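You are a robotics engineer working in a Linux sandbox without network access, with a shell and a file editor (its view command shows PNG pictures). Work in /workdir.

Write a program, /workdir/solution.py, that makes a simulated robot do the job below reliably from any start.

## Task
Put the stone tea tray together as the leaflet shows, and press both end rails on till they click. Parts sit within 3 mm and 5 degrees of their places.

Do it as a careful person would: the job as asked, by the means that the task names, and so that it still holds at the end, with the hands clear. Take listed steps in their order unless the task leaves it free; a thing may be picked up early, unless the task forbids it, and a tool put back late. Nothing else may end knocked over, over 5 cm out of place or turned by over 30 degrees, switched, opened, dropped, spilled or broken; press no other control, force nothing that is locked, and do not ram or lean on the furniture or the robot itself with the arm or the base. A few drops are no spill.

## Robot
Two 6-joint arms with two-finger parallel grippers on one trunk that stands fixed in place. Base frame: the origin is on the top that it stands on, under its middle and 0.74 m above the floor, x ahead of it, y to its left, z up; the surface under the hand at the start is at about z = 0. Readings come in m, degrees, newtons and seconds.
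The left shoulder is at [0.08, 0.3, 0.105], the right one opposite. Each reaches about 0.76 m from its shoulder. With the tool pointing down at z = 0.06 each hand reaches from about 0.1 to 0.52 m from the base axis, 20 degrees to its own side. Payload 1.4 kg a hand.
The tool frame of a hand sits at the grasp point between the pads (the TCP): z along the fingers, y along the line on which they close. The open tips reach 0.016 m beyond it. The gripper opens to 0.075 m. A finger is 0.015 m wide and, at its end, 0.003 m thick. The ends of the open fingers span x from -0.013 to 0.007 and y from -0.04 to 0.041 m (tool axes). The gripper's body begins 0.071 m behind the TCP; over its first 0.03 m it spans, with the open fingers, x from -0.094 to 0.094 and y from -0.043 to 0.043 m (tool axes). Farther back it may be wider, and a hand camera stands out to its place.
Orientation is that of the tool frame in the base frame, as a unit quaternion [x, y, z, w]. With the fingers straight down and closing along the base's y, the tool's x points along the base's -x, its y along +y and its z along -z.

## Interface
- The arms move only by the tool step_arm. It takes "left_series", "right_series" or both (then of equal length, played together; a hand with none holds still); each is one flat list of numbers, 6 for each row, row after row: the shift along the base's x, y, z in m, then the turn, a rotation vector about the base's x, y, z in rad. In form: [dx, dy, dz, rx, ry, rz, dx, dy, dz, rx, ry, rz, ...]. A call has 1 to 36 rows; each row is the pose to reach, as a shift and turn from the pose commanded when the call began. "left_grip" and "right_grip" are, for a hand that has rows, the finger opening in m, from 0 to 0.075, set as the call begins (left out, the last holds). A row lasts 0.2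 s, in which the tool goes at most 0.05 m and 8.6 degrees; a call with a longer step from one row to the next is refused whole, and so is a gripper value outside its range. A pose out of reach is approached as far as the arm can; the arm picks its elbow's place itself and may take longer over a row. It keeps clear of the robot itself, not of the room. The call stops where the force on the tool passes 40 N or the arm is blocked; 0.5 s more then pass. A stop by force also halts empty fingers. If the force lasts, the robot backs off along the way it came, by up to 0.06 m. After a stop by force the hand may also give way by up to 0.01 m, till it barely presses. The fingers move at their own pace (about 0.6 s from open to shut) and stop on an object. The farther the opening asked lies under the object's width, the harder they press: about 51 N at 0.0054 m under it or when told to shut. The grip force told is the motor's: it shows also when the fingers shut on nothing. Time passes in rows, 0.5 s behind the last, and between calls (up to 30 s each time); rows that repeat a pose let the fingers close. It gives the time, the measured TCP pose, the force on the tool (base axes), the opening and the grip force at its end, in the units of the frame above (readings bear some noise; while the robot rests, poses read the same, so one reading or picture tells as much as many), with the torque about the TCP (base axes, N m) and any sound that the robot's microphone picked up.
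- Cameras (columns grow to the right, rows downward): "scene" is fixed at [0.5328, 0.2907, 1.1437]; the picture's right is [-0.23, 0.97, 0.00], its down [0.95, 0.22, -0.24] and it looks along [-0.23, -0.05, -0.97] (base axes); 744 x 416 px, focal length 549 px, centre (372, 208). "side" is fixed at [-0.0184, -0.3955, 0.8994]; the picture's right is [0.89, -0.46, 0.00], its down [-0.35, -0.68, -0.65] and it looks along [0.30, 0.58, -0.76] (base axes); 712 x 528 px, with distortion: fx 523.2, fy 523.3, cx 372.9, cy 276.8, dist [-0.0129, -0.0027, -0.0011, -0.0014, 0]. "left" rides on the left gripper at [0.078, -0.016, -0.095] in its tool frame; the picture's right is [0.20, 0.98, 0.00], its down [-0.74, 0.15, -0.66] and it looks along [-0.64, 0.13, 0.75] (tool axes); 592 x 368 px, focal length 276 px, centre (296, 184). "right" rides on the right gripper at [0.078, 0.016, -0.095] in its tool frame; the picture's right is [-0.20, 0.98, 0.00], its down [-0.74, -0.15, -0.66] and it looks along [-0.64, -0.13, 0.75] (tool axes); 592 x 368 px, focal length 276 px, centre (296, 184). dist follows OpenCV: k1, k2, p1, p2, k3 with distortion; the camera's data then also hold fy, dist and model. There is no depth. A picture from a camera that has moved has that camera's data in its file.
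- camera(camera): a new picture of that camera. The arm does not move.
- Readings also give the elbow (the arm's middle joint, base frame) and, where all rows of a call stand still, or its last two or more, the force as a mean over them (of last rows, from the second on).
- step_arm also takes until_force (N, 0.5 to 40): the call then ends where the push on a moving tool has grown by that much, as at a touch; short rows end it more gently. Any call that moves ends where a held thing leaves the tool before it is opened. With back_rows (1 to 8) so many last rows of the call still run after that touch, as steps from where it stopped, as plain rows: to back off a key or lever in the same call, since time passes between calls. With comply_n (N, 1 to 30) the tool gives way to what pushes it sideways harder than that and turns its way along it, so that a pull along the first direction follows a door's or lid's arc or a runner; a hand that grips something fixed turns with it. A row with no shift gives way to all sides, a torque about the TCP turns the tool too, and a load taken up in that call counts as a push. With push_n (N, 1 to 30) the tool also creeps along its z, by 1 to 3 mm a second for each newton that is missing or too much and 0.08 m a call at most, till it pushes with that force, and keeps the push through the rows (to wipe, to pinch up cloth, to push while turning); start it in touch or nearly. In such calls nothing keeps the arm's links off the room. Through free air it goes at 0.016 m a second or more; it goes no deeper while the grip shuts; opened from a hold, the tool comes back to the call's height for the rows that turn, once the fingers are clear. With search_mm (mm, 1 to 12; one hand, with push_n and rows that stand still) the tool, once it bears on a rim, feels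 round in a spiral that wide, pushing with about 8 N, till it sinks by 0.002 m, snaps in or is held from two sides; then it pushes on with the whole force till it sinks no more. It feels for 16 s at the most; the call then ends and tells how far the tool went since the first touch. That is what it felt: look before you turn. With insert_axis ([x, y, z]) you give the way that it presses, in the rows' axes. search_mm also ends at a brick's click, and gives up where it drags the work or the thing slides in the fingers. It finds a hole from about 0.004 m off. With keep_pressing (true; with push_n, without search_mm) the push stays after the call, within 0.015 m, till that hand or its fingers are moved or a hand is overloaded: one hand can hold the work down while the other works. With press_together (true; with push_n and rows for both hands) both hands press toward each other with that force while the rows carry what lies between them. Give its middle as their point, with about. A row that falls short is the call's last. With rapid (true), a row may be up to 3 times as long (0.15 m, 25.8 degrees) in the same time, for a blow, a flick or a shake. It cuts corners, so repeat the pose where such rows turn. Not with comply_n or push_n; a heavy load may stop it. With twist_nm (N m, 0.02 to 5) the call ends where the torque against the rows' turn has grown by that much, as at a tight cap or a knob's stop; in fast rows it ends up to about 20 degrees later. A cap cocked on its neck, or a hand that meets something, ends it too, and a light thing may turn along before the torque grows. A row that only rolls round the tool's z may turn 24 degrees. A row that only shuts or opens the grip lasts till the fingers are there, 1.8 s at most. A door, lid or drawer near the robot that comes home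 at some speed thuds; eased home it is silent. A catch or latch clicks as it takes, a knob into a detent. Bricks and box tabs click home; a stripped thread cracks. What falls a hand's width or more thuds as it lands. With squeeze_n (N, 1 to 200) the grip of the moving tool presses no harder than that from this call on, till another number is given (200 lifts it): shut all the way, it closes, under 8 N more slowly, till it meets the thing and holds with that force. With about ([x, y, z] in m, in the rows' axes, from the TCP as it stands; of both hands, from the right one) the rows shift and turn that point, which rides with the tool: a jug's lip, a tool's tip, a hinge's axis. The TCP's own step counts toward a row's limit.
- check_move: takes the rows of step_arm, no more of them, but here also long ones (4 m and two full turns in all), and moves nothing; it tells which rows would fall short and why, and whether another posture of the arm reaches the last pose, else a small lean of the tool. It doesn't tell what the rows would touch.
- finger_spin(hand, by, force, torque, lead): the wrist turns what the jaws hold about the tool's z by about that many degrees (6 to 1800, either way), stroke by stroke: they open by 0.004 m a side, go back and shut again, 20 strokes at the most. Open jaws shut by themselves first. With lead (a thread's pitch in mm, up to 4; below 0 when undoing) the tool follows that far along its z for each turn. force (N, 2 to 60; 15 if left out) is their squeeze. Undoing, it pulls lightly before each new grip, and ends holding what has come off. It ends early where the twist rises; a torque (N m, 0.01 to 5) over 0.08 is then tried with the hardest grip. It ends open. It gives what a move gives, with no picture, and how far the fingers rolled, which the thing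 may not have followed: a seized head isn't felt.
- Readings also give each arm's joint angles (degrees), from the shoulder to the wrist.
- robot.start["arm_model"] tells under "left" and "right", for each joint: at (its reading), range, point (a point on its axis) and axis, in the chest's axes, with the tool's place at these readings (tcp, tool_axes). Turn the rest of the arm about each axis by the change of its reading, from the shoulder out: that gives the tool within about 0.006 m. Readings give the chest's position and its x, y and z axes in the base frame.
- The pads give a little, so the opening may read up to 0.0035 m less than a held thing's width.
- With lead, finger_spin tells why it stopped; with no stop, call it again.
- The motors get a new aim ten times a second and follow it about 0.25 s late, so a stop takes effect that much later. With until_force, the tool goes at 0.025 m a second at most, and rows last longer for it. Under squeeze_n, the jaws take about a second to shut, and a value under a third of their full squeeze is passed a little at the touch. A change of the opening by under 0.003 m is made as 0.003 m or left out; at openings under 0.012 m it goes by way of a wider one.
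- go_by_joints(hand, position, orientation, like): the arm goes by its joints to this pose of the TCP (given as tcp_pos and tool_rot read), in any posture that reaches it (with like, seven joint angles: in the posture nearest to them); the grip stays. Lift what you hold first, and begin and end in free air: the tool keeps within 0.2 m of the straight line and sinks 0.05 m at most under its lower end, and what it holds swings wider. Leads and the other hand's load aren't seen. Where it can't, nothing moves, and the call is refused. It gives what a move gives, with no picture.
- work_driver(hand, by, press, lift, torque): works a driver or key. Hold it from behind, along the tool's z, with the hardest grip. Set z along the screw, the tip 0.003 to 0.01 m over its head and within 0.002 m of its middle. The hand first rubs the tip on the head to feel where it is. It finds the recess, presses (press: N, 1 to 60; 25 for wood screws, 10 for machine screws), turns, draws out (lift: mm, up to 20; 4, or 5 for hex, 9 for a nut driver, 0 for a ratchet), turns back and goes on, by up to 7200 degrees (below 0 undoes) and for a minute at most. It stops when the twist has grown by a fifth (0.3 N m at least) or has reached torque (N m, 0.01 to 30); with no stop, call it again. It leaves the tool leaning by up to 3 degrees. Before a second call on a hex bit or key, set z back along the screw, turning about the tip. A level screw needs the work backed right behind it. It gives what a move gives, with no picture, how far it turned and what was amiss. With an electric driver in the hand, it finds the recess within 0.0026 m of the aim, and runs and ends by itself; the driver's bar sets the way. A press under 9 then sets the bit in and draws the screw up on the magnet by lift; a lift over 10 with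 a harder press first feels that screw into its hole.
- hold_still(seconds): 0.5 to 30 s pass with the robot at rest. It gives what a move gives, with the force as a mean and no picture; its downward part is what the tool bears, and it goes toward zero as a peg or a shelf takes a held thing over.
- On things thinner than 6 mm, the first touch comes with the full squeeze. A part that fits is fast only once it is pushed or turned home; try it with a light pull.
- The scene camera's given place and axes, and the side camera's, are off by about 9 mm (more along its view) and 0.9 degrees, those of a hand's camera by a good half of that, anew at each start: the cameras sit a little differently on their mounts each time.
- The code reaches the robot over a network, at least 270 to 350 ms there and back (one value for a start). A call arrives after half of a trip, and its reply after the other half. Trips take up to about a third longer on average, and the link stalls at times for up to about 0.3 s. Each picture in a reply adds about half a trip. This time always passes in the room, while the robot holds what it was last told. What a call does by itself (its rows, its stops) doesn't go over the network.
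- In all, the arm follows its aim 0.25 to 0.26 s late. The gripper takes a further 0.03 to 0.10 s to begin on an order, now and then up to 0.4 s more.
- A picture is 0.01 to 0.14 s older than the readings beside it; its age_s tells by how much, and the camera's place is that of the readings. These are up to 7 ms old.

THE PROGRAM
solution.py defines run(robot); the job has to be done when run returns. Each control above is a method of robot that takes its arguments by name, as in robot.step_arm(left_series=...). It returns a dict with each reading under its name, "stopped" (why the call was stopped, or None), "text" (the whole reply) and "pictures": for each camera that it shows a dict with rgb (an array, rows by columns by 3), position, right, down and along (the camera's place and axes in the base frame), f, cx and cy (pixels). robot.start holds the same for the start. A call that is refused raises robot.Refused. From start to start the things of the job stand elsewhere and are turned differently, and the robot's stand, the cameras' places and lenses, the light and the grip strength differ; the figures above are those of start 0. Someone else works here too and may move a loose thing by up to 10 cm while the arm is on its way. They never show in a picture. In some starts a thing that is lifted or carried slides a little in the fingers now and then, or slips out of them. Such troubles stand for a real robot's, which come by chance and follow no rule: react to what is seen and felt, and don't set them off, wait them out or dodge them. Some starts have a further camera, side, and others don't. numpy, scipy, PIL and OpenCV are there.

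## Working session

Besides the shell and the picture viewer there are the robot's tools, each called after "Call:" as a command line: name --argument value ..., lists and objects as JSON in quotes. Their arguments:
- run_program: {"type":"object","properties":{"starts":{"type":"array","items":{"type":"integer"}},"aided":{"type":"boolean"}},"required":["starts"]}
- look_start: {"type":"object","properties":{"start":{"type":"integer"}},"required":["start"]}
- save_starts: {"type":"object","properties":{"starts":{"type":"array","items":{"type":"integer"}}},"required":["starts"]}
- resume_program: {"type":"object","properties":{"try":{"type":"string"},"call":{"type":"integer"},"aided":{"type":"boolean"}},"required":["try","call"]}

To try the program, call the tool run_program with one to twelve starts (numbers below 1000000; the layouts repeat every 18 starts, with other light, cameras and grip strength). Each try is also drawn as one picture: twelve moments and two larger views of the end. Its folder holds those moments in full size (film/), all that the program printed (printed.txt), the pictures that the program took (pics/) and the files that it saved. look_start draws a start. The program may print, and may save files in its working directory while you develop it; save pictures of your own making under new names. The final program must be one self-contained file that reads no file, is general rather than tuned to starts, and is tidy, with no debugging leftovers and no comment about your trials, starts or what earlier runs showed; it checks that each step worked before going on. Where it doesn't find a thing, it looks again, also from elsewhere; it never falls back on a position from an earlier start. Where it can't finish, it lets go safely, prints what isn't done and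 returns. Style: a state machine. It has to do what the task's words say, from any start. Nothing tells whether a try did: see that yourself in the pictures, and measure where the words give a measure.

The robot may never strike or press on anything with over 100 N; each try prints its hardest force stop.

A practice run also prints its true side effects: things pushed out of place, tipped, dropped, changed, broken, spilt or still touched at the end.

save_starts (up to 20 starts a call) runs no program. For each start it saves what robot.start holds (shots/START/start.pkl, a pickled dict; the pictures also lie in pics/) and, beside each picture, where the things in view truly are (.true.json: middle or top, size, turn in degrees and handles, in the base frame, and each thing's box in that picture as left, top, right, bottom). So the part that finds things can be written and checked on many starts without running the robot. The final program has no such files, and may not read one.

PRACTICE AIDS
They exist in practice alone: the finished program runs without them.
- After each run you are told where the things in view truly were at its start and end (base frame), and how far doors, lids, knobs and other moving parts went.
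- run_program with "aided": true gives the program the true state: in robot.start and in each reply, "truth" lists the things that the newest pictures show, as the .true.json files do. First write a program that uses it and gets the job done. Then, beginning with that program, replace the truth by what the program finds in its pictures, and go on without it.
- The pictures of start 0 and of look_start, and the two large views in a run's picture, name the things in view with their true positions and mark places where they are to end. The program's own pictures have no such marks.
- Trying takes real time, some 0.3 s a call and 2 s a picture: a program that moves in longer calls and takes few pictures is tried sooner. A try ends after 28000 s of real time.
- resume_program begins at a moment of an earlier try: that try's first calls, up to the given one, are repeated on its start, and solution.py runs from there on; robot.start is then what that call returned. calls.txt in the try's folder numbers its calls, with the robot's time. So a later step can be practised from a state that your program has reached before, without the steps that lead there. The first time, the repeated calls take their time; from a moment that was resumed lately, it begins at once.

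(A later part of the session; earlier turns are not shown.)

```bash
cd /workdir && sed -n 1,330p src/h_job.py
```

```text
# ---------------------------------------------------------------- the job

DRAWN_IN = np.array([0, -15.7, 96.3, 84.4, 0, 0])
PARKED = (np.array([140, 25, 57, 82, 0, 0]), np.array([100, -15.7, 96.3, 84.4, 0, 0]))
PATCH = Shape([[(-140, -70, 0), (140, 70, 50)]], [], BLUE)
PATCHES = [shift(x, y) @ turn("z", 90) for y in (0.45, 0.15, -0.15, -0.45) for x in (0.22, 0.42)]


def ends_of(shape):
    return np.array([(shape.low[0], 0, 0), (shape.high[0], 0, 0)])


class Hands(Senses):
    """The moves and checks that the states of the job share."""

    def __init__(self, robot):
        super().__init__(robot)
        self.todo = [Place(kind, seat) for kind in LEAFLET_STEPS for seat in kind.seats]
        self.plan, self.relayed, self.eyes = None, False, []

    @property
    def fitter(self):
        return min(self.arms, key=lambda arm: apart(self.tray.world, arm.base))

    @property
    def seat(self):
        return self.tray.world @ self.todo[0].seat

    def other(self, arm):
        return next(other for other in self.arms if other is not arm)

    def set_plan(self, plan, relayed):
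        """A plan that leads to the seat follows the tray."""
        self.plan = plan if relayed else plan._replace(target=inverse(self.tray.world) @ plan.target)
        self.relayed = relayed

    def go(self, arm, goal, gap=None):
        if goal is None:
            raise Setback(f"the {arm.hand} arm can't reach there")
        load = [apply(self.part.local, skin(self.kind.shape))] if self.holder is arm else []
        corners = self.planner(with_part=not load).route(arm, goal, arm.gap if gap is None else gap, load)
        arm.travel(corners, **({} if gap is None else arm.opening(gap)))

    @staticmethod
    def joints_for(arm, T):
        goal = arm.tool.readings_for(T)
        if joint_room(goal) < -1.5:
            raise Setback(f"the {arm.hand} arm can't reach there")
        return goal

    def glide(self, arm, T, **options):
        arm.glide(self.joints_for(arm, T), **options)

    @staticmethod
    def rise(arm, height):
        arm.glide(lifted(arm, arm.tool.world[2, 3] + height))

    @staticmethod
    def park(arm, where=PARKED[0]):
        goal = where * (SIDE[arm.hand], 1, 1, 1, 1, 1)
        if np.abs(arm.tool.q - goal).max() > 3:
            swings = [DRAWN_IN + (swing, 0, 0, 0, 0, 0) for swing in (arm.tool.q[0], 100 * SIDE[arm.hand])]
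            arm.travel([lifted(arm, CRUISE), *swings, goal])

    def make_way_for(self, arm):
        self.park(self.other(arm))

    def view_of(self, shape, T, arms=None):
        """Brings the nearest free hand to where its camera shows a shape well, from a side that it has
        not looked from lately and with the wrist not turned far; None if there is no such place."""
        options, free = [], arms or [arm for arm in self.arms if arm is not self.holder]
        for arm in sorted(free, key=lambda arm: apart(T, arm.base) - 0.1 * (arm is self.fitter)):
            if len(options) < 15:
                near = raised(arm, level(T) @ DOWN, 0.06, 0.4)
                near = arm.tool.q if near is None or apart(arm.tool.world, T) < 0.12 else near * (1, 1, 1, 1, 1, 0)
                for worth, q, eye in self.planner(with_part=True).viewpoints(arm, shape, T, 0.025):
                    novelty = min([0.15] + [np.linalg.norm(eye - used) for used in self.eyes])
                    options.append((worth * novelty / (1 + np.abs(q - near).max() / 150), arm, q, eye))
        if not options:
            return None
        _, arm, goal, eye = max(options, key=lambda option: option[0])
        self.eyes.append(eye)
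        self.make_way_for(arm)
        self.go(arm, goal, Arm.WIDE_OPEN)
        return self.hide_leaflet(self.look(arm))

    def study(self, kind, shape, T, width, view=None):
        """Looks for a part from three sides of a shape at a pose, and takes it for the part at hand."""
        views = []
        for _ in range(3):
            view = view or self.view_of(shape, T)
            views, view = views + ([self.keep(view, T)] if view else []), None
        worth, posture, found = self.recognise(views, kind, T, width) if views else (0, None, None)
        if worth > 1.5:
            self.kind = posture
            self.part.reset(found, spread(2, 2, 1.5, 2, 0.7, 0.7))
        return worth > 1.5

    def straddle(self, arm, kind, frame, pick, see):
        """Sets the open fingers round a thing, looking and correcting on the way."""
        above = shift(z=kind.shape.high[2] - kind.grip.depth + 0.012)
        self.go(arm, arm.tool.readings_for(frame() @ above @ pick), kind.grip.width + MARGIN)
        for lift, tolerance in ((above, 3 * MM), (np.eye(4), 2.5 * MM)):
            for attempt in range(4):
                if attempt or lift is not above:
                    self.glide(arm, frame() @ lift @ pick)
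                if not see(self.look(arm)):
                    raise Setback(f"the {kind.name} is not under the hand")
                miss = np.linalg.norm((frame() @ lift @ pick - arm.tool.world)[:3, 3])
                if miss < tolerance:
                    break
            if miss > 2 * tolerance:
                raise Setback(f"the hand stays {miss / MM:.0f} mm from its place at the {kind.name}")

    @staticmethod
    def gripping(arm, kind):
        return abs(arm.gap - kind.grip.width + 1 * MM) < 2.5 * MM

    def check_grip(self, arm, kind):
        if not self.gripping(arm, kind):
            raise Setback(f"the fingers read {arm.gap / MM:.0f} mm, so they don't hold the {kind.name}")

    def clamp(self, hold, rise):
        """Takes in that shut fingers centre the part and set it straight; it may rise a little as they do."""
        self.part.loosen(spread(0.6, 10, rise, 20, 0.3, 10))
        for _ in range(2):
            self.part.pin(inverse(hold), spread(FREE, 0.4, FREE, 0.7, FREE, 0.3))

    def let_go(self, arm, parent):
        arm.relax()
        self.part.attach(parent)
        arm.grip(self.kind.grip.width + 8 * MM)
        self.rise(arm, 0.03)

    def over_target(self, height):
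        """The pose of the part at a height above the place that it is bound for."""
        return (np.eye(4) if self.relayed else self.tray.world) @ shift(z=height) @ self.plan.target

    def holding(self, height):
        return self.over_target(height) @ inverse(self.part.local)

    def height_left(self):
        """How far the held part still is above its place, at the fingers."""
        return self.plan.arm.tool.world[2, 3] - self.holding(0)[2, 3]

    def off_target(self, height):
        """How far the ends of the part lie from where they would be at a height above its place."""
        ends = ends_of(self.kind.shape)
        return apply(self.part.world, ends) - apply(self.over_target(height), ends)

    def near_seat(self, beside, above):
        if self.relayed:
            return False
        miss = self.off_target(0)
        return np.abs(miss[:, :2]).max() < beside and miss[:, 2].max() < above

    def hover(self, height, tolerance):
        """Looks and corrects till the held part is at a height straight above its seat."""
        arm = self.plan.arm
        for attempt in range(4):
            self.check_grip(arm, self.kind)
            view = self.look(arm)
            self.see_held(view, not attempt)
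            if not self.see_tray(view) and not attempt and not self.see_tray(self.look_from_above()):
                return False
            miss = np.abs(self.off_target(height)).max(0)
            if np.hypot(*miss[:2]) < tolerance and miss[2] < 3 * MM:
                break
            self.glide(arm, self.holding(height))
        return True

    def feel_in(self, before, stroke, scale):
        """Makes one stroke, with its waves scaled; tells whether the part followed."""
        arm, lead = self.plan.arm, np.copysign(1, self.plan.hold[0, 3])
        end, goals = lead * (self.kind.shape.high[0] - 7 * MM), []
        widths, periods = np.transpose([stroke.along, stroke.across, stroke.about])
        for row, (low, high, outward) in enumerate(np.linspace(before.goal, stroke.goal, stroke.rows + 1) * MM):
            along, across, about = scale * widths * np.sin(2 * np.pi * row / periods)
            T = shift(end + lead * outward, 0, low) @ exp(spread(along, across, yaw=about))
            T = T @ turn("y", (high - low) / (2 * end) / DEG) @ shift(-end)
            T = self.over_target(0) @ T @ inverse(self.part.local)
            goals.append(self.joints_for(arm, T))
        arm.trace(np.vstack([steps(arm.base, arm.tool.q, goals[0], 4 * MM), *goals[1:]]))
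        return arm.tool.world[2, 3] - T[2, 3] < 4.5 * MM


class Assembly(Hands):
    """The state machine. Each state is a method that does one step, checks it and returns the
    next state; a `Setback` in any of them leads to `recover`."""
    MOST_SETBACKS, MOST_STEPS, MOST_PULLS = 12, 150, 4

    def __init__(self, robot):
        super().__init__(robot)
        self.calibrated, self.lost = [], None
        self.setbacks = self.steps = self.tries = self.pulls = 0

    def run(self):
        state = self.take_stock
        while state:
            try:
                state = state()
            except (Setback, self.robot.Refused) as trouble:
                state = self.retry(self.recover, trouble)
            self.steps += 1
            if state and (self.setbacks >= self.MOST_SETBACKS or self.steps >= self.MOST_STEPS):
                state = self.give_up()

    def retry(self, state, reason):
        print(f"Setback: {reason}.")
        self.setbacks += 1
        return state

    # ---- finding things

    def take_stock(self):
        """Clears the scene camera's view and finds the tray and all that lies about."""
        for arm in self.arms:
            self.park(arm, PARKED[self.setbacks % 4 == 3])
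        self.survey()
        if not self.tray_known:
            return self.search
        if self.holder:
            return self.carry
        return self.inspect if self.kind else self.choose

    def calibrate(self):
        """Learns an arm's errors from views of the tray."""
        arm = next(arm for arm in (self.fitter, *self.arms) if arm not in self.calibrated)
        towards, used, seen = (self.tray.world - arm.base)[:2, 3], [], 0
        bearing = turn("z", np.arctan2(towards[1], towards[0]) / DEG)
        goal = solve_joints(arm.base, arm.base @ bearing @ shift(0.22, 0, 0.06) @ DOWN)
        self.make_way_for(arm)
        while seen < 7 and len(used) < seen + 3:
            self.go(arm, goal, Arm.WIDE_OPEN)
            used.append(goal)
            seen += self.see_tray(self.look(arm), [STILL]) is not None
            views = self.planner().viewpoints(arm, TRAY.shape, self.tray.world, 0.035 if seen else 0.06)
            novelty = [worth * np.linalg.norm((np.array(used) - q) * (1, 1, 1, 2, 2, 0.5), axis=1).min()
                       for worth, q, _ in views]
            goal = views[np.argmax(novelty)][1] if views else goal + (8, 0, 0, 0, 0, 0)
        if seen < 5 and (arm is self.fitter or self.setbacks < 2):
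            raise Setback(f"the {arm.hand} hand's camera doesn't find the tray")
        self.calibrated.append(arm)
        return self.choose

    def choose(self):
        """Chooses the part for the leaflet's next step: one that was lost, or the nearest."""
        if not self.todo:
            return self.finish
        if len(self.calibrated) < len(self.arms):
            return self.calibrate
        kind = self.todo[0].kind
        things = [thing for thing in self.loose if thing.kind is kind and not self.is_refuted(thing.pose)]
        if len(things) < (1 if self.lost is None else self.missing(kind)):
            return self.search
        near = self.fitter.base if self.lost is None else self.lost
        thing = min(things, key=lambda thing: apart(thing.pose, near) - 0.5 * min(thing.score, 0.6))
        self.loose.remove(thing)
        return self.turn_to(thing)

    def turn_to(self, thing):
        self.adopt(self.part, thing)
        self.kind = thing.kind
        return self.examine

    def search(self):
        """Looks with the hands for what the scene camera doesn't show: round the place where a
        part was lost, then all over the table."""
        kind = self.todo[0].kind if self.tray_known else TRAY
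        if kind is not TRAY and self.lost is not None and self.study(kind, PATCH, level(self.lost), 2):
            return self.plan_move
        for patch in PATCHES:
            view = self.view_of(PATCH, patch)
            if view and kind is TRAY:
                self.find_tray(view)
                if self.tray_known:
                    return self.carry if self.holder else self.choose
            elif view:
                for thing in self.find_loose(Overview(view)):
                    if thing.kind is kind and not self.is_refuted(thing.pose):
                        return self.turn_to(Sighting(kind, thing.pose))
        self.refuted, self.lost = [], self.lost if self.setbacks % 2 else None
        raise Setback(f"the {kind.name} is not in sight")

    def examine(self):
        """Looks at the part from close by: where exactly it lies, and on which side."""
        kind, seen_at = self.kind, self.part.world
        view = self.view_of(kind.shape, seen_at)
        if view and not self.over_tray(seen_at):
            if self.see_part(view, (STILL, NUDGED), enough=0.85 if len(POSTURES[kind]) > 1 else 0.78, good=0.85):
                self.see_neighbours(view, self.part.world, 0.06)
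                return self.plan_move
        if self.study(kind, kind.shape, seen_at, 0.6, view):
            return self.plan_move
        self.refuted.append(seen_at)
        raise Setback(f"no {kind.name} is found where one was seen")

    # ---- getting hold of a part

    def plan_move(self):
        """Chooses the arm and the grasp, and a spot on the way if the part has to change hands."""
        kind, fitter, planner, source = self.kind, self.fitter, self.planner(), self.part.world
        lean = lean_needed(fitter, self.tray.world, self.todo)
        if lean > (max(LEANS) if self.pulls else EASY_LEAN) and self.pulls < self.MOST_PULLS:
            return self.draw_tray
        if kind.upright is not None:
            return self.plan_righting
        offers = {arm: planner.picks(arm, kind, source) for arm in self.arms}
        plans = [planner.transfer(arm, kind, offers[arm], self.seat, kind.fit.entry + 0.01, 1) for arm in self.arms]
        plans = [plan._replace(cost=plan.cost + 8 * (plan.arm is not fitter)) for plan in plans]
        plan, relayed = min(plans, key=lambda plan: plan.cost), False
        if plan.cost > (1e3 if kind is RAIL or self.over_tray(source) else 6):
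            if not any(offers.values()) and kind.grip.spare:
                offers = {arm: planner.picks(arm, kind, source, kind.grip.spare) for arm in self.arms}
            relay = planner.relay(offers, kind, fitter, self.seat)
            if relay.cost + 5 < plan.cost:
                plan, relayed = relay, True
        if plan.cost == np.inf:
            return self.nudge
        self.set_plan(plan, relayed)
        return self.approach

    def plan_righting(self):
        """Chooses a grasp on a fallen part from which the other hand can take it over."""
        planner, best = self.planner(), Plan(np.inf, None, None, None, None)
        for arm in self.arms:
            for cost, hold, pick in planner.picks(arm, self.kind, self.part.world)[:8]:
                if cost < best.cost:
```

```bash
cd /workdir && sed -n 330,620p src/h_job.py
```

```text
                if cost < best.cost:
                    cost += planner.meeting(arm, self.other(arm), self.kind, hold, self.todo[0].kind, self.seat).cost
                    best = Plan(cost, arm, hold, pick, None) if cost < best.cost else best
        if best.cost == np.inf:
            return self.nudge
        self.set_plan(best, True)
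        return self.approach

    def nudge(self):
        """Drags the part by its top to where a hand has room to take it."""
        kind, planner = self.kind, self.planner()
        move, top = planner.slide(self.arms, kind, self.part.world), shift(z=kind.shape.high[2])
        if move is None:
            raise Setback(f"neither hand has room to take the {kind.name}")
        top = shift(np.copysign(12.5 * MM, move @ self.part.world[:3, 0])) @ top
        options = [(*planner.fingertips_on(arm, self.part.world @ top), arm) for arm in self.arms]
        cost, tool, arm = min(options, key=lambda option: option[0])
        if cost == np.inf:
            raise Setback(f"no fingertip reaches the {kind.name}")
        self.make_way_for(arm)
        self.go(arm, raised(arm, self.part.world @ top @ tool, (self.part.world @ top @ tool)[2, 3] + 0.03), 0)
        for height in (8 * MM, -1.5 * MM):
            self.see_part(self.look(arm), (STILL, spread(8, 3, yaw=2)), enough=0.38, good=0.8)
            self.glide(arm, shift(z=height) @ self.part.world @ top @ tool)
        self.part.attach(arm.tool)
        try:
            arm.rub(self.joints_for(arm, pose(1.2 * move) @ arm.tool.world), 5)
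        finally:
            self.part.attach(None)
        self.rise(arm, 0.04)
        self.lost, self.kind = self.part.world, None
        return self.retry(self.take_stock, f"the {kind.name} had to be moved to make room for the fingers")

    def draw_tray(self):
        """Shifts the tray a little by one of its walls, so that all its seats come within reach."""
        arm, self.pulls = self.fitter, self.pulls + 1
        move = Planner(self.loose_things() + self.part_things()).tray_shift(arm, self.tray.world, self.todo)
        plan = None if move is None else self.planner(with_part=True).tray_handle(arm, self.tray.world, move)
        if plan is None or plan.cost == np.inf:
            return self.plan_move
        self.make_way_for(arm)
        self.straddle(arm, WALL, lambda: self.tray.world @ plan.hold, plan.pick, self.see_tray)
        arm.grip(0)
        self.check_grip(arm, WALL)
        self.tray.attach(arm.tool)
        try:
            arm.insist(self.joints_for(arm, plan.target @ arm.tool.world))
            arm.relax()
        finally:
            self.tray.attach(None)
            self.tray.reset(level(self.tray.world), spread(6, 6, 3, 0.3, 0.3, 4))
            arm.grip(WALL.grip.width + 8 * MM)
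        self.rise(arm, 0.03)
        self.kind = None
        return self.take_stock

    def approach(self):
        """Sets the open fingers round the part."""
        self.make_way_for(self.plan.arm)
        self.straddle(self.plan.arm, self.kind, lambda: self.part.world, self.plan.pick,
                      lambda view: self.see_part(view, (STILL, spread(8, 3, yaw=2)), enough=0.38, good=0.8))
        return self.grasp

    def grasp(self):
        """Shuts the fingers, which centre the part between them, and lifts it."""
        arm, rolled = self.plan.arm, not np.allclose(self.plan.pick, self.plan.hold)
        in_place, source = self.kind is PAN and self.near_seat(8 * MM, 3 * MM), self.part.world
        self.part.attach(arm.tool)
        arm.grip(0)
        self.check_grip(arm, self.kind)
        self.clamp(self.plan.hold, 2 if rolled else 0.5)
        self.tries, self.lost, self.eyes = 0, None, []
        if in_place:
            return self.centre
        self.rise(arm, 0.025 + self.over_tray(source) * max(0, TRAY.shape.high[2] - source[2, 3]))
        self.check_grip(arm, self.kind)
        if self.kind.upright is not None:
            return self.hand_over
        return self.set_aside if self.relayed else self.align

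    def hand_over(self):
        """Rights a part that had fallen over: the other hand takes it by what should be its top."""
        giver, taker, lying, kind = self.holder, self.other(self.holder), self.kind, self.todo[0].kind
        plan = self.planner().meeting(giver, taker, lying, inverse(self.part.local), kind, self.seat)
        if plan.cost == np.inf:
            return self.retry(self.put_down, f"the {kind.name} can't be handed over with this grasp")
        self.go(giver, giver.tool.readings_for(plan.target @ inverse(self.part.local @ lying.upright)))
        self.check_grip(giver, lying)
        self.see_held(self.look(giver), True)
        upright = Frame(self.filter, lying.upright, spread(1.5, 1.5, 1.5, 1.5, 1, 1), self.part)
        doubts = (STILL, spread(6, 4, 4, 2, 2, 2))
        self.go(taker, taker.tool.readings_for(upright.world @ shift(z=0.06) @ plan.hold), kind.grip.width + MARGIN)
        try:
            self.straddle(taker, kind, lambda: upright.world, plan.hold,
                          lambda view: self.measure(view, upright, kind.shape, doubts, self.hand_things(), False, 0.38, 0.8))
            taker.grip(0)
            self.check_grip(taker, kind)
            self.kind, self.relayed = kind, False
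            self.part.reset(inverse(taker.tool.world) @ upright.world, spread(1.5, pitch=1), taker.tool)
            self.clamp(plan.hold, 1.5)
        finally:
            free = self.other(self.holder)
            free.grip(0.05)
            self.glide(free, free.tool.world @ shift(z=-0.05))
        self.check_grip(taker, kind)
        self.make_way_for(taker)
        return self.carry

    def carry(self):
        """Chooses how to go on with the part in the hand, as it is held now."""
        if self.kind.upright is not None:
            return self.hand_over
        hold = inverse(self.part.local)
        plan = self.planner().transfer(self.holder, self.kind, [(0, hold, hold)], self.seat, self.kind.fit.entry + 0.01)
        if self.relayed or plan.cost == np.inf:
            return self.put_down
        self.set_plan(plan, False)
        return self.align

    def put_down(self):
        """Finds a free spot for the held part, so that it can be taken anew."""
        arm, hold, planner = self.holder, inverse(self.part.local), self.planner()
        for seat in (self.seat, None)[self.kind.upright is not None:]:
            plan = planner.relay({arm: [(0, hold, hold)]}, self.kind, arm if seat is None else self.fitter, seat)
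            if plan.cost < np.inf:
                self.set_plan(plan, True)
                return self.set_aside
        raise Setback(f"there is no free spot for the {self.kind.name}")

    def set_aside(self):
        """Lays the part on the free spot from which it is taken again."""
        arm = self.plan.arm
        self.go(arm, arm.tool.readings_for(self.holding(0.03)))
        self.check_grip(arm, self.kind)
        self.see_held(self.look(arm), True)
        self.glide(arm, self.holding(-3 * MM))
        if self.height_left() > 7 * MM:
            raise Setback(f"the {self.kind.name} stays {self.height_left() / MM:.0f} mm above the table")
        self.let_go(arm, None)
        kind = self.todo[0].kind
        return self.turn_to(Sighting(kind, level(self.part.world, kind.rest)))

    # ---- putting it in

    def align(self):
        """Brings the part over its seat."""
        arm, entry = self.plan.arm, self.kind.fit.entry
        room = min(joint_room(arm.tool.readings_for(self.holding(height))) for height in (0, entry + 7 * MM))
        self.tries += 1
        if room < 0.5 or self.tries > 3:
            return self.retry(self.put_down, f"the {self.kind.name} doesn't go in with this grasp")
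        self.go(arm, raised(arm, self.holding(entry), self.holding(entry + 0.02)[2, 3]))
        if not self.hover(entry + 7 * MM, 2.5 * MM):
            return self.retry(self.take_stock, "the tray is not where it was seen")
        return self.insert

    def insert(self):
        """Feels the part into its seat, the wider the more often that has failed, and lets go of it."""
        arm, fit = self.plan.arm, self.kind.fit
        if all(self.feel_in(*pair, 0.75 + 0.25 * self.tries) for pair in zip(fit.strokes, fit.strokes[1:])):
            self.glide(arm, self.holding(-4 * MM), step=4 * MM)
        self.tray.loosen(spread(0.3, 0.3, yaw=0.07))
        self.check_grip(arm, self.kind)
        height = self.height_left()
        if height > 5.5 * MM:
            arm.relax()
            self.rise(arm, fit.entry + 0.02 - min(height, fit.entry))
            return self.retry(self.align, f"the {self.kind.name} stays {height / MM:.0f} mm above its seat")
        if self.kind is PAN:
            return self.centre
        self.let_go(arm, self.tray)
        return self.inspect

    def centre(self):
        """Sets the pan down anew till it lies in the middle of its play, and lets go of it."""
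        arm, aim = self.plan.arm, np.zeros(2)
        for attempt in range(5):
            view = self.look(arm)
            self.see_held(view, True)
            self.see_tray(view)
            miss = self.off_target(0).mean(0)[:2]
            if np.linalg.norm(miss) < 1 * MM:
                break
            aim -= 0.6 * miss * (attempt > 0)
            for height in (9 * MM, -2 * MM):
                self.glide(arm, shift(*aim) @ self.holding(height), step=4 * MM)
            self.check_grip(arm, self.kind)
        self.let_go(arm, self.tray)
        return self.inspect

    def inspect(self):
        """Looks whether the part sits in its place."""
        arm, fit = self.plan.arm, self.kind.fit
        play = 0.4 + fit.play / MM / 2
        self.part.reset(shift(z=fit.rest) @ self.plan.target, spread(play, play, 0.4, 0.5, 0.15, play / 3), self.tray)
        doubts = (STILL, spread(3, 2, 6, 1.5, 3, 1), spread(6, 8, 10, 3, 5, 4))
        for _ in range(3):
            view = self.view_of(self.kind.shape, self.part.world, [arm])
            if view and self.see_tray(view) and self.see_part(view, doubts, enough=0.5, good=0.72):
                break
        else:
            self.part.attach(None)
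            self.lost = self.part.world
            raise Setback(f"the {self.kind.name} is not seen in its seat")
        miss = self.off_target(fit.rest)
        if np.linalg.norm(miss.mean(0)[:2]) > 2.1 * MM or miss[:, 2].max() > 3 * MM:
            return self.retry(self.plan_move, f"the {self.kind.name} lies {np.abs(miss).max() / MM:.0f} mm off its seat")
        return self.press if self.kind is RAIL else self.tick_off

    def press(self):
        """Presses the middle of a rail down with shut fingers till it clicks."""
        arm, top = self.plan.arm, self.kind.shape.high[2]
        _, tool = self.planner().fingertips_on(arm, self.over_target(top))
        self.go(arm, arm.tool.readings_for(self.over_target(top + 0.02) @ tool), 0)
        if not self.see_tray(self.look(arm)):
            raise Setback("the tray is not under the hand")
        self.glide(arm, self.over_target(top - 2 * MM) @ tool)
        arm.press((22, 30, 38))
        arm.relax()
        self.rise(arm, 0.03)
        return self.tick_off if arm.clicked else self.retry(self.inspect, "the rail did not click")

    def tick_off(self):
        """Notes the step as done; after trouble, other things may lie elsewhere."""
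        state = self.take_stock if self.setbacks and len(self.todo) > 1 else self.choose
        self.seated.append(self.todo.pop(0))
        self.kind, self.lost, self.refuted, self.eyes, self.setbacks, self.steps = None, None, [], [], 0, 0
        for arm in self.arms:
            arm.clicked = False
        return state

    # ---- trouble, and the end

    def recover(self):
        """Takes the hands out of the work, and notes where a part has left them."""
        arm = self.holder
        if arm and not self.gripping(arm, self.kind):
            self.lost = self.part.world
            self.part.attach(self.tray if self.near_seat(6 * MM, self.kind.fit.entry + 0.01) else None)
            arm.grip(self.kind.grip.width + 8 * MM)
        if self.part.parent is None:
            self.kind = None
        for arm in self.arms:
            if arm.tool.world[2, 3] < CRUISE - 0.02:
                arm.relax()
                self.rise(arm, 0.03)
        return self.take_stock

    def finish(self):
        for arm in self.arms:
            self.park(arm)
        print("The tea tray is put together.")

    def lay_down(self):
        """Lowers a held part till it touches something, and lets go of it."""
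        arm = self.holder
        floor = arm.tool.readings_for(shift(z=-self.part.world[2, 3]) @ arm.tool.world)
        if floor is not None:
            arm.play([*steps(arm.base, arm.aim, floor, 5 * MM)], until_force=12)
            self.let_go(arm, None)

    def give_up(self):
        """Lays down what is held, takes the hands away and tells what is left to do."""
        for step in (lambda: self.holder and self.put_down()(), lambda: self.holder and self.lay_down(),
                     *(lambda arm=arm: self.park(arm) for arm in self.arms)):
            try:
                step()
            except (Setback, self.robot.Refused) as trouble:
                print(f"Setback: {trouble}.")
        print("Not done:", ", ".join(kind.name for kind, _ in self.todo) or "parking the arms")


def run(robot):
    Assembly(robot).run()
```

Call:
run_program --starts '[41,44,47,50]' --aided true

```text
start 41: the program ran to its end; ended at 2311 s after 999 calls; force stops 0; side effects: dt rail1 is still touched; picture: runs/031_start41/film.png
truly, at the start (base frame, m): stone tea tray middle [0.387, 0.176, 0.027], turned -90.0 degrees; drip pan middle [0.398, 0.428, 0.01], turned 0.0 degrees; notched bearer middle [0.469, 0.573, 0.01], turned -99.0 degrees; notched bearer middle [0.244, 0.636, 0.01], turned 148.0 degrees; pale slat middle [0.39, -0.051, 0.007], turned 5.0 degrees; dark slat middle [0.452, -0.356, 0.007], turned 156.0 degrees; pale slat middle [0.365, 0.012, 0.007], turned -2.0 degrees; pale slat middle [0.364, -0.274, 0.007], turned -1.0 degrees; pale slat middle [0.356, -0.13, 0.007], turned 6.0 degrees; dark slat middle [0.37, -0.177, 0.007], turned 0.0 degrees; pale slat middle [0.495, -0.218, 0.007], turned -174.0 degrees; end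 rail middle [0.206, 0.297, 0.015], turned 24.0 degrees; end rail middle [0.154, 0.055, 0.015], turned 0.0 degrees; rail block middle [0.206, 0.297, 0.007], turned -66.0 degrees; tea tray leaflet middle [0.64, 0.297, 0.133], turned -88.0 degrees; rail block middle [0.154, 0.055, 0.007], turned -90.0 degrees
truly, at the end (base frame, m): stone tea tray middle [0.387, 0.176, 0.027], turned -90.0 degrees; drip pan middle [0.387, 0.176, 0.018], turned -90.0 degrees; notched bearer middle [0.387, 0.246, 0.04], turned -90.0 degrees; notched bearer middle [0.386, 0.105, 0.04], turned 89.0 degrees; pale slat middle [0.362, 0.175, 0.048], turned -90.0 degrees; dark slat middle [0.397, 0.107, 0.061], turned -97.0 degrees; pale slat middle [0.436, 0.175, 0.048], turned 89.0 degrees; pale slat middle [0.411, 0.176, 0.048], turned 90.0 degrees; pale slat middle [0.386, 0.176, 0.048], turned 90.0 degrees; dark slat middle [0.337, 0.175, 0.048], turned -90.0 degrees; pale slat middle [0.462, 0.176, 0.048], turned -90.0 degrees; end rail middle [0.239, 0.055, 0.01], turned 8.0 degrees; end rail middle [0.385, 0.057, 0.087], turned 90.0 degrees; rail block middle [0.154, 0.055, 0.007], turned -90.0 degrees; rail block middle [0.206, 0.297, 0.007], turned -66.0 degrees; tea tray leaflet middle [0.64, 0.297, 0.133], turned -88.0 degrees
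Setback: dropped on purpose.
Setback: dropped on purpose.
Setback: dropped on purpose.
Setback: the left arm was stopped: stopped in row 7 (left hand): the held thing left the tool; the commanded pose is now the measured one.
Setback: dropped on purpose.
Setback: dropped on purpose.
Setback: dropped on purpose.
Setback: dropped on purpose.
Setback: the right arm was stopped: stopped in row 7 (right hand): the held thing left the tool; the commanded pose is now the measured one.
Setback: dropped on purpose.
Setback: dropped on purpose.
Setback: dropped on purpose.
Setback: dropped on purpose.
Setback: the end rail stays 10 mm above its seat.
Setback: the end rail stays 10 mm above its seat.
Setback: the end rail stays 10 mm above its seat.
Setback: the end rail doesn't go in with this grasp.
Setback: the left arm was stopped: stopped in row 9 (left hand): the held thing left the tool; the commanded pose is now the measured one.
Setback: the end rail stays 11 mm above its seat.
Setback: the end rail stays 12 mm above its seat.
Setback: the end rail stays 11 mm above its seat.

start 44: the program ran to its end; ended at 2071 s after 671 calls; force stops 0; side effects: none; picture: runs/031_start44/film.png
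truly, at the start (base frame, m): stone tea tray middle [0.405, 0.174, 0.027], turned -83.0 degrees; drip pan middle [0.387, 0.442, 0.01], turned 176.0 degrees; notched bearer middle [0.331, 0.56, 0.01], turned -91.0 degrees; notched bearer middle [0.368, 0.673, 0.01], turned -64.0 degrees; pale slat middle [0.384, -0.046, 0.007], turned 3.0 degrees; dark slat middle [0.396, -0.32, 0.007], turned 175.0 degrees; pale slat middle [0.366, -0.011, 0.007], turned 0.0 degrees; pale slat middle [0.372, -0.271, 0.007], turned 0.0 degrees; pale slat middle [0.289, -0.114, 0.007], turned 6.0 degrees; dark slat middle [0.563, -0.083, 0.007], turned 1.0 degrees; pale slat middle [0.428, -0.232, 0.007], turned -2.0 degrees; end rail middle [0.162, 0.476, 0.012], turned -16.0 degrees; end rail middle [0.164, 0.096, 0.015], turned 12.0 degrees; rail block middle [0.215, 0.295, 0.007], turned -90.0 degrees; tea tray leaflet middle [0.69, 0.228, 0.133], turned -88.0 degrees; rail block middle [0.164, 0.096, 0.007], turned -78.0 degrees
truly, at the end (base frame, m): stone tea tray middle [0.405, 0.173, 0.027], turned -83.0 degrees; drip pan middle [0.405, 0.172, 0.018], turned 97.0 degrees; notched bearer middle [0.414, 0.104, 0.04], turned -83.0 degrees; notched bearer middle [0.396, 0.243, 0.04], turned -83.0 degrees; pale slat middle [0.385, 0.043, 0.061], turned -30.0 degrees; dark slat middle [0.396, -0.32, 0.007], turned 175.0 degrees; pale slat middle [0.331, 0.165, 0.048], turned -83.0 degrees; pale slat middle [0.43, 0.176, 0.048], turned -83.0 degrees; pale slat middle [0.381, 0.17, 0.048], turned -83.0 degrees; dark slat middle [0.564, -0.083, 0.007], turned 2.0 degrees; pale slat middle [0.405, 0.174, 0.048], turned 97.0 degrees; end rail middle [0.162, 0.476, 0.012],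 turned -16.0 degrees; end rail middle [0.164, 0.096, 0.015], turned 12.0 degrees; tea tray leaflet middle [0.69, 0.228, 0.133], turned -88.0 degrees; rail block middle [0.164, 0.096, 0.007], turned -78.0 degrees; rail block middle [0.215, 0.295, 0.007], turned -90.0 degrees
Setback: dropped on purpose.
Setback: dropped on purpose.
Setback: dropped on purpose.
Setback: dropped on purpose.
Setback: dropped on purpose.
Setback: no pale slat is found where one was seen.
Setback: the pale slat stays 20 mm above its seat.
Setback: the pale slat stays 19 mm above its seat.
Setback: the pale slat stays 19 mm above its seat.
Setback: the pale slat doesn't go in with this grasp.
Setback: no pale slat is found where one was seen.
Setback: the pale slat is not under the hand.
Setback: dropped on purpose.
Setback: the pale slat is not in sight.
Setback: the pale slat is not in sight.
Setback: no pale slat is found where one was seen.
Setback: no pale slat is found where one was seen.
Setback: dropped on purpose.
Setback: no pale slat is found where one was seen.
Setback: the pale slat is not in sight.
Setback: no pale slat is found where one was seen.
Setback: no pale slat is found where one was seen.
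Setback: the pale slat is not in sight.
Setback: no pale slat is found where one was seen.
Setback: no pale slat is found where one was seen.
Setback: the pale slat is not in sight.
Setback: no pale slat is found where one was seen.

start 47: the program ran to its end; ended at 2765 s after 1017 calls; force stops 0; side effects: none; picture: runs/031_start47/film.png
truly, at the start (base frame, m): stone tea tray middle [0.414, 0.16, 0.027], turned -91.0 degrees; drip pan middle [0.437, 0.476, 0.01], turned -89.0 degrees; notched bearer middle [0.358, 0.709, 0.01], turned 114.0 degrees; notched bearer middle [0.414, 0.633, 0.01], turned 90.0 degrees; pale slat middle [0.317, -0.031, 0.007], turned 14.0 degrees; dark slat middle [0.331, -0.313, 0.007], turned -2.0 degrees; pale slat middle [0.409, -0.18, 0.007], turned 0.0 degrees; pale slat middle [0.368, -0.271, 0.007], turned -3.0 degrees; pale slat middle [0.434, -0.122, 0.007], turned 1.0 degrees; dark slat middle [0.38, -0.39, 0.007], turned -12.0 degrees; pale slat middle [0.377, -0.223, 0.007], turned 5.0 degrees; end rail middle [0.203, 0.357, 0.015], turned 14.0 degrees; end rail middle [0.151, 0.105, 0.015], turned -10.0 degrees; rail block middle [0.203, 0.357, 0.007], turned -76.0 degrees; tea tray leaflet middle [0.643, 0.171, 0.133], turned -92.0 degrees; rail block middle [0.151, 0.105, 0.007], turned -100.0 degrees
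truly, at the end (base frame, m): stone tea tray middle [0.414, 0.16, 0.027], turned -91.0 degrees; drip pan middle [0.415, 0.158, 0.018], turned 89.0 degrees; notched bearer middle [0.414, 0.089, 0.04], turned 89.0 degrees; notched bearer middle [0.416, 0.23, 0.04], turned 89.0 degrees; pale slat middle [0.49, 0.159, 0.048], turned -91.0 degrees; dark slat middle [0.465, 0.16, 0.048], turned 89.0 degrees; pale slat middle [0.414, 0.161, 0.048], turned 89.0 degrees; pale slat middle [0.34, 0.161, 0.048], turned 89.0 degrees; pale slat middle [0.44, 0.16, 0.048], turned -91.0 degrees; dark slat middle [0.365, 0.16, 0.048], turned 89.0 degrees; pale slat middle [0.389, 0.161, 0.048], turned 89.0 degrees; end rail middle [0.416, 0.28, 0.055], turned -91.0 degrees; end rail middle [0.412, 0.04, 0.055], turned 89.0 degrees
Setback: dropped on purpose.
Setback: dropped on purpose.
Setback: the left arm can't reach there.
Setback: dropped on purpose.
Setback: the left arm can't reach there.
Setback: dropped on purpose.
Setback: dropped on purpose.
Setback: dropped on purpose.
Setback: dropped on purpose.
Setback: dropped on purpose.
Setback: dropped on purpose.
Setback: dropped on purpose.
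Setback: no dark slat is found where one was seen.
Setback: no dark slat is found where one was seen.
Setback: the fingers read 0 mm, so they don't hold the dark slat.
Setback: the dark slat had to be moved to make room for the fingers.
Setback: the dark slat is not under the hand.
Setback: no dark slat is found where one was seen.
Setback: dropped on purpose.
Setback: the left arm was stopped: stopped in row 6 (left hand): the held thing left the tool; the commanded pose is now the measured one.
Setback: dropped on purpose.
The tea tray is put together.

start 50: the program ran to its end; ended at 2158 s after 826 calls; force stops 0; side effects: none; picture: runs/031_start50/film.png
truly, at the start (base frame, m): stone tea tray middle [0.363, 0.148, 0.027], turned 177.0 degrees; drip pan middle [0.369, 0.374, 0.01], turned 2.0 degrees; notched bearer middle [0.369, 0.507, 0.01], turned 85.0 degrees; notched bearer middle [0.308, 0.614, 0.01], turned -45.0 degrees; pale slat middle [0.357, -0.11, 0.007], turned 1.0 degrees; dark slat middle [0.394, -0.195, 0.007], turned 5.0 degrees; pale slat middle [0.377, -0.021, 0.007], turned -3.0 degrees; pale slat middle [0.399, -0.384, 0.007], turned 173.0 degrees; pale slat middle [0.336, -0.148, 0.007], turned 0.0 degrees; dark slat middle [0.406, -0.24, 0.007], turned 0.0 degrees; pale slat middle [0.359, -0.285, 0.007], turned -3.0 degrees; end rail middle [0.163, 0.284, 0.015], turned -13.0 degrees; end rail middle [0.131, -0.033, 0.015], turned 15.0 degrees; rail block middle [0.163, 0.284, 0.007], turned -103.0 degrees; tea tray leaflet middle [0.643, 0.105, 0.133], turned -94.0 degrees; rail block middle [0.131, -0.033, 0.007], turned -75.0 degrees
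truly, at the end (base frame, m): stone tea tray middle [0.363, 0.148, 0.027], turned 177.0 degrees; drip pan middle [0.363, 0.147, 0.018], turned -2.0 degrees; notched bearer middle [0.433, 0.144, 0.04], turned -2.0 degrees; notched bearer middle [0.292, 0.15, 0.04], turned 178.0 degrees; pale slat middle [0.361, 0.122, 0.048], turned 178.0 degrees; dark slat middle [0.359, 0.097, 0.048], turned 177.0 degrees; pale slat middle [0.359, 0.072, 0.048], turned -3.0 degrees; pale slat middle [0.365, 0.222, 0.048], turned -2.0 degrees; pale slat middle [0.362, 0.147, 0.048], turned 178.0 degrees; dark slat middle [0.364, 0.197, 0.048], turned 178.0 degrees; pale slat middle [0.363, 0.172, 0.048], turned 178.0 degrees; end rail middle [0.482, 0.142, 0.055], turned -3.0 degrees; end rail middle [0.243, 0.153, 0.055], turned -3.0 degrees
Setback: dropped on purpose.
Setback: the drip pan is not in sight.
Setback: dropped on purpose.
Setback: dropped on purpose.
Setback: dropped on purpose.
Setback: dropped on purpose.
Setback: dropped on purpose.
Setback: dropped on purpose.
Setback: dropped on purpose.
Setback: dropped on purpose.
Setback: dropped on purpose.
Setback: dropped on purpose.
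Setback: dropped on purpose.
The tea tray is put together.
```

```bash
cd /workdir && cat dev/ev; dev/ev 031_start41 0 2000 200
```

```text
#!/bin/bash
# ev RUN [a b] : the events of a try
awk -v a=${2:-0} -v b=${3:-99999} '$1>=a && $1<=b' /workdir/runs/$1/log.txt | grep -E "DROP|now|SETBACK|recognise|comb|plan |HAND_OVER|PUT_DOWN|NUDGE|SEARCH|INSPECT|Traceback|  ! " | sed -E 's/ +/ /g; s/(recognise [^ ]+ [^ ]+).*/\1/' | cut -c1-${4:-120}
43 140 plan drip pan left cost 0.2 lean 0 off 0 roll 0 at [400. 429. 0.]
51 159 DROP drip pan [417. 314. 97.] -39
53 163 now [([411.0, 325.0, 59.0], -35.0, 22)]
53 163 SETBACK dropped on purpose
63 196 recognise 0 2.80
63 196 plan drip pan left cost 0.5 lean 0 off 0 roll 0 at [414. 321. 50.]
95 260 INSPECT
102 283 plan bearer left cost 0.0 lean 0 off 38 roll 0 at [248. 638. 0.]
109 299 DROP bearer [422. 426. 100.] 31
110 301 ! step_arm None heard: thud
111 302 now [([420.0, 425.0, 10.0], 121.0, 0)]
111 302 SETBACK dropped on purpose
117 322 plan bearer left cost 0.0 lean 0 off 38 roll 0 at [422. 426. -0.]
134 363 INSPECT
141 387 plan bearer left cost 1.4 lean 8 off 40 roll 0 at [471. 575. 0.]
155 413 DROP bearer [484. 434. 106.] 174
157 416 now [([422.0, 403.0, 6.0], -105.0, 90)]
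157 416 SETBACK dropped on purpose
167 450 recognise 1 5.62
167 450 plan bearer left cost 7.2 relay lean 0 off 38 roll 0 at [426. 404. 1.]
173 474 HAND_OVER
186 520 PUT_DOWN
197 558 plan bearer left cost 0.1 lean 0 off 38 roll 0 at [214. 2. 0.]
214 601 INSPECT
222 627 plan pale slat left cost 3.1 lean 0 off 0 roll 6 at [368. 13. -0.]
228 639 ! step_arm stopped in row 7 (left hand): the held thing left the tool; the commanded pose is now the measured one stopped in row 7 (left hand): the held thing left the tool; the commanded pose
228 639 SETBACK the left arm was stopped: stopped in row 7 (left hand): the held thing left the tool; the commanded pose is now the measured one
238 669 plan pale slat right cost 4.7 relay lean 0 off 95 roll 0 at [369. 25. -0.]
248 709 DROP pale slat [294. -30. 100.] 109
250 712 now [([287.0, -28.0, 17.0], -58.0, 5)]
250 712 SETBACK dropped on purpose
257 738 plan pale slat left cost 0.7 lean 0 off 0 roll 0 at [291. -28. 0.]
275 776 INSPECT
283 805 plan pale slat left cost 1.6 lean 8 off 2 roll 0 at [394. -51. 0.]
291 826 DROP pale slat [379. 114. 101.] -58
293 829 now [([373.0, 114.0, 63.0], -59.0, 8)]
293 829 SETBACK dropped on purpose
297 842 SEARCH
304 864 recognise 0 2.81
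304 864 plan pale slat left cost 0.7 lean 0 off 0 roll 0 at [375. 114. 57.]
322 907 INSPECT
330 934 plan pale slat left cost 2.4 lean 10 off 3 roll 0 at [ 360. -132. 0.]
345 980 DROP pale slat [378. -88. 92.] 17
347 983 now [([371.0, -73.0, 7.0], 19.0, 90)]
347 983 SETBACK dropped on purpose
354 1012 plan pale slat left cost 0.7 lean 0 off 0 roll 0 at [373. -74. 0.]
381 1080 INSPECT
388 1106 plan pale slat right cost 0.3 relay lean 0 off 0 roll 0 at [ 366. -274. -0.]
395 1119 DROP pale slat [ 367. -270. 94.] 0
397 1122 now [([365.0, -270.0, 7.0], 1.0, 0)]
397 1122 SETBACK dropped on purpose
404 1143 plan pale slat right cost 0.3 relay lean 0 off 0 roll 0 at [ 368. -271. 0.]
411 1157 ! step_arm stopped in row 7 (right hand): the held thing left the tool; the commanded pose is now the measured one stopped in row 7 (right hand): the held thing left the tool; the commanded p
411 1157 SETBACK the right arm was stopped: stopped in row 7 (right hand): the held thing left the tool; the commanded pose is now the measured one
419 1180 plan pale slat right cost 0.3 relay lean 0 off 0 roll 0 at [ 369. -262. 0.]
436 1231 plan pale slat left cost 0.3 lean 0 off 0 roll 0 at [216. -0. -0.]
454 1271 INSPECT
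462 1300 plan pale slat right cost 1.1 relay lean 0 off 0 roll 0 at [ 498. -218. -0.]
481 1354 plan pale slat left cost 0.9 lean 0 off 0 roll 0 at [215. -0. -0.]
488 1371 DROP pale slat [414. 104. 103.] 86
490 1374 now [([409.0, 105.0, 61.0], -95.0, 0)]
490 1374 SETBACK dropped on purpose
494 1387 SEARCH
501 1409 recognise 0 3.23
501 1409 plan pale slat left cost 1.3 lean 0 off 0 roll 0 at [413. 105. 55.]
521 1458 INSPECT
529 1487 plan dark slat right cost 0.2 relay lean 0 off 0 roll 0 at [ 373. -178. -0.]
537 1507 DROP dark slat [321. -94. 97.] 31
538 1508 ! step_arm None heard: thud
539 1510 now [([289.0, -43.0, 7.0], 31.0, 90)]
539 1510 SETBACK dropped on purpose
546 1536 plan dark slat left cost 0.5 lean 0 off 0 roll 0 at [292. -44. -0.]
564 1579 INSPECT
571 1604 plan dark slat right cost 0.3 relay lean 0 off 0 roll 0 at [ 455. -358. -0.]
588 1657 plan dark slat left cost 0.3 lean 0 off 0 roll 0 at [214. 0. -0.]
595 1674 DROP dark slat [393. 109. 103.] -94
597 1677 now [([389.0, 108.0, 61.0], -95.0, 0)]
597 1677 SETBACK dropped on purpose
601 1690 SEARCH
608 1712 recognise 0 2.79
608 1712 plan dark slat left cost 6.9 lean 8 off 2 roll 12 at [316. 173. 47.]
627 1763 INSPECT
717 1790 plan end rail left cost 2.5 lean 0 off 45 roll 6 at [210. 297. 14.]
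725 1840 DROP end rail [207. 294. 88.] 114
727 1842 now [([183.0, 290.0, 14.0], 7.0, 5)]
727 1842 SETBACK dropped on purpose
863 1864 plan end rail right cost 20.7 lean 24 off 77 roll 0 at [186. 292. 14.]
898 2004 SETBACK the end rail stays 10 mm above its seat
912 2044 SETBACK the end rail stays 10 mm above its seat
924 2081 SETBACK the end rail stays 10 mm above its seat
924 2081 SETBACK the end rail doesn't go in with this grasp
924 2081 PUT_DOWN
939 2133 recognise 0 3.91
939 2133 plan end rail left cost 0.3 lean 0 off 45 roll 0 at [216. -2. 10.]
946 2160 ! step_arm stopped in row 9 (left hand): the held thing left the tool; the commanded pose is now the measured one stopped in row 9 (left hand): the held thing left the tool; the commanded pos
946 2160 SETBACK the left arm was stopped: stopped in row 9 (left hand): the held thing left the tool; the commanded pose is now the measured one
963 2186 plan end rail left cost 0.3 lean 0 off 45 roll 0 at [157. 55. 14.]
979 2241 SETBACK the end rail stays 11 mm above its seat
989 2276 SETBACK the end rail stays 12 mm above its seat
999 2311 SETBACK the end rail stays 11 mm above its seat
```

```bash
cd /workdir && dev/ev 031_start44 0 2000 200
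```

```text
43 138 plan drip pan left cost 0.2 lean 0 off 0 roll 0 at [372. 440. 0.]
51 157 DROP drip pan [405. 297. 95.] 133
53 160 now [([419.0, 301.0, 65.0], 134.0, 0)]
53 160 SETBACK dropped on purpose
57 173 SEARCH
63 194 recognise 0 4.02
63 194 plan drip pan left cost 0.2 lean 0 off 0 roll 0 at [402. 300. 55.]
87 243 INSPECT
94 272 plan bearer left cost 0.1 lean 0 off 38 roll 0 at [316. 559. -0.]
101 290 DROP bearer [427. 181. 102.] 5
103 293 now [([433.0, 182.0, 48.0], -84.0, 16)]
103 293 SETBACK dropped on purpose
107 304 SEARCH
114 325 recognise 0 5.11
114 325 plan bearer left cost 0.1 lean 0 off 38 roll 0 at [420. 181. 38.]
133 382 INSPECT
140 406 plan bearer left cost 0.0 lean 0 off 38 roll 0 at [354. 672. -0.]
151 427 DROP bearer [429. 347. 104.] 12
152 428 ! step_arm None heard: thud
153 430 now [([445.0, 348.0, 10.0], -77.0, 0)]
153 430 SETBACK dropped on purpose
160 452 plan bearer left cost 0.7 lean 0 off 38 roll 0 at [429. 347. -0.]
177 489 INSPECT
185 516 plan pale slat left cost 0.7 lean 0 off 0 roll 0 at [349. -14. -0.]
195 539 DROP pale slat [346. -2. 95.] -7
196 540 ! step_arm None heard: thud
197 542 now [([364.0, 7.0, 7.0], -5.0, 0)]
197 542 SETBACK dropped on purpose
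204 568 plan pale slat left cost 2.8 lean 0 off 0 roll 6 at [347. 5. -0.]
224 611 INSPECT
232 643 plan pale slat left cost 1.5 lean 8 off 2 roll 0 at [367. -50. 0.]
243 665 DROP pale slat [371. 43. 104.] -30
245 668 now [([386.0, 46.0, 61.0], -30.0, 0)]
245 668 SETBACK dropped on purpose
256 708 recognise 0 -0.76
256 708 SETBACK no pale slat is found where one was seen
262 738 plan pale slat left cost 0.3 lean 0 off 0 roll 0 at [ 270. -118. 0.]
280 790 SETBACK the pale slat stays 20 mm above its seat
287 801 SETBACK the pale slat stays 19 mm above its seat
298 817 SETBACK the pale slat stays 19 mm above its seat
298 817 SETBACK the pale slat doesn't go in with this grasp
298 817 PUT_DOWN
306 836 plan pale slat left cost 0.1 lean 0 off 0 roll 0 at [335. 399. -0.]
324 875 INSPECT
336 914 recognise 0 -1.21
336 914 SETBACK no pale slat is found where one was seen
342 943 plan pale slat right cost 1.1 relay lean 10 off 3 roll 0 at [503. -30. 0.]
347 969 SETBACK the pale slat is not under the hand
355 999 plan pale slat right cost 0.2 relay lean 0 off 0 roll 0 at [ 409. -235. 0.]
365 1019 DROP pale slat [ 375. -149. 97.] -161
367 1022 now [([390.0, -136.0, 7.0], 18.0, 90)]
367 1022 SETBACK dropped on purpose
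371 1036 SEARCH
378 1058 recognise 0 -0.25
399 1137 SETBACK the pale slat is not in sight
402 1148 SEARCH
409 1167 recognise 0 -0.80
431 1256 SETBACK the pale slat is not in sight
436 1276 plan pale slat left cost 3.9 lean 10 off 3 roll 6 at [ 372. -139. 0.]
459 1340 INSPECT
471 1378 recognise 0 -2.10
471 1378 SETBACK no pale slat is found where one was seen
483 1425 recognise 0 -0.22
483 1425 SETBACK no pale slat is found where one was seen
489 1451 plan pale slat right cost 0.2 relay lean 0 off 0 roll 0 at [ 353. -275. 0.]
499 1471 DROP pale slat [ 327. -128. 101.] 36
500 1473 ! step_arm None heard: thud
501 1474 now [([352.0, -136.0, 7.0], 39.0, 90)]
501 1474 SETBACK dropped on purpose
509 1503 plan pale slat left cost 2.5 lean 0 off 0 roll 6 at [ 334. -140. 0.]
536 1571 INSPECT
548 1614 recognise 0 -0.24
548 1614 SETBACK no pale slat is found where one was seen
551 1629 SEARCH
570 1688 SETBACK the pale slat is not in sight
579 1721 recognise 0 -1.35
579 1721 SETBACK no pale slat is found where one was seen
589 1762 recognise 0 -1.74
589 1762 SETBACK no pale slat is found where one was seen
594 1783 SEARCH
615 1861 SETBACK the pale slat is not in sight
624 1892 recognise 0 -0.67
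624 1892 SETBACK no pale slat is found where one was seen
634 1931 recognise 0 -1.44
634 1931 SETBACK no pale slat is found where one was seen
640 1954 SEARCH
661 2032 SETBACK the pale slat is not in sight
671 2070 recognise 0 -1.53
671 2070 SETBACK no pale slat is found where one was seen
```

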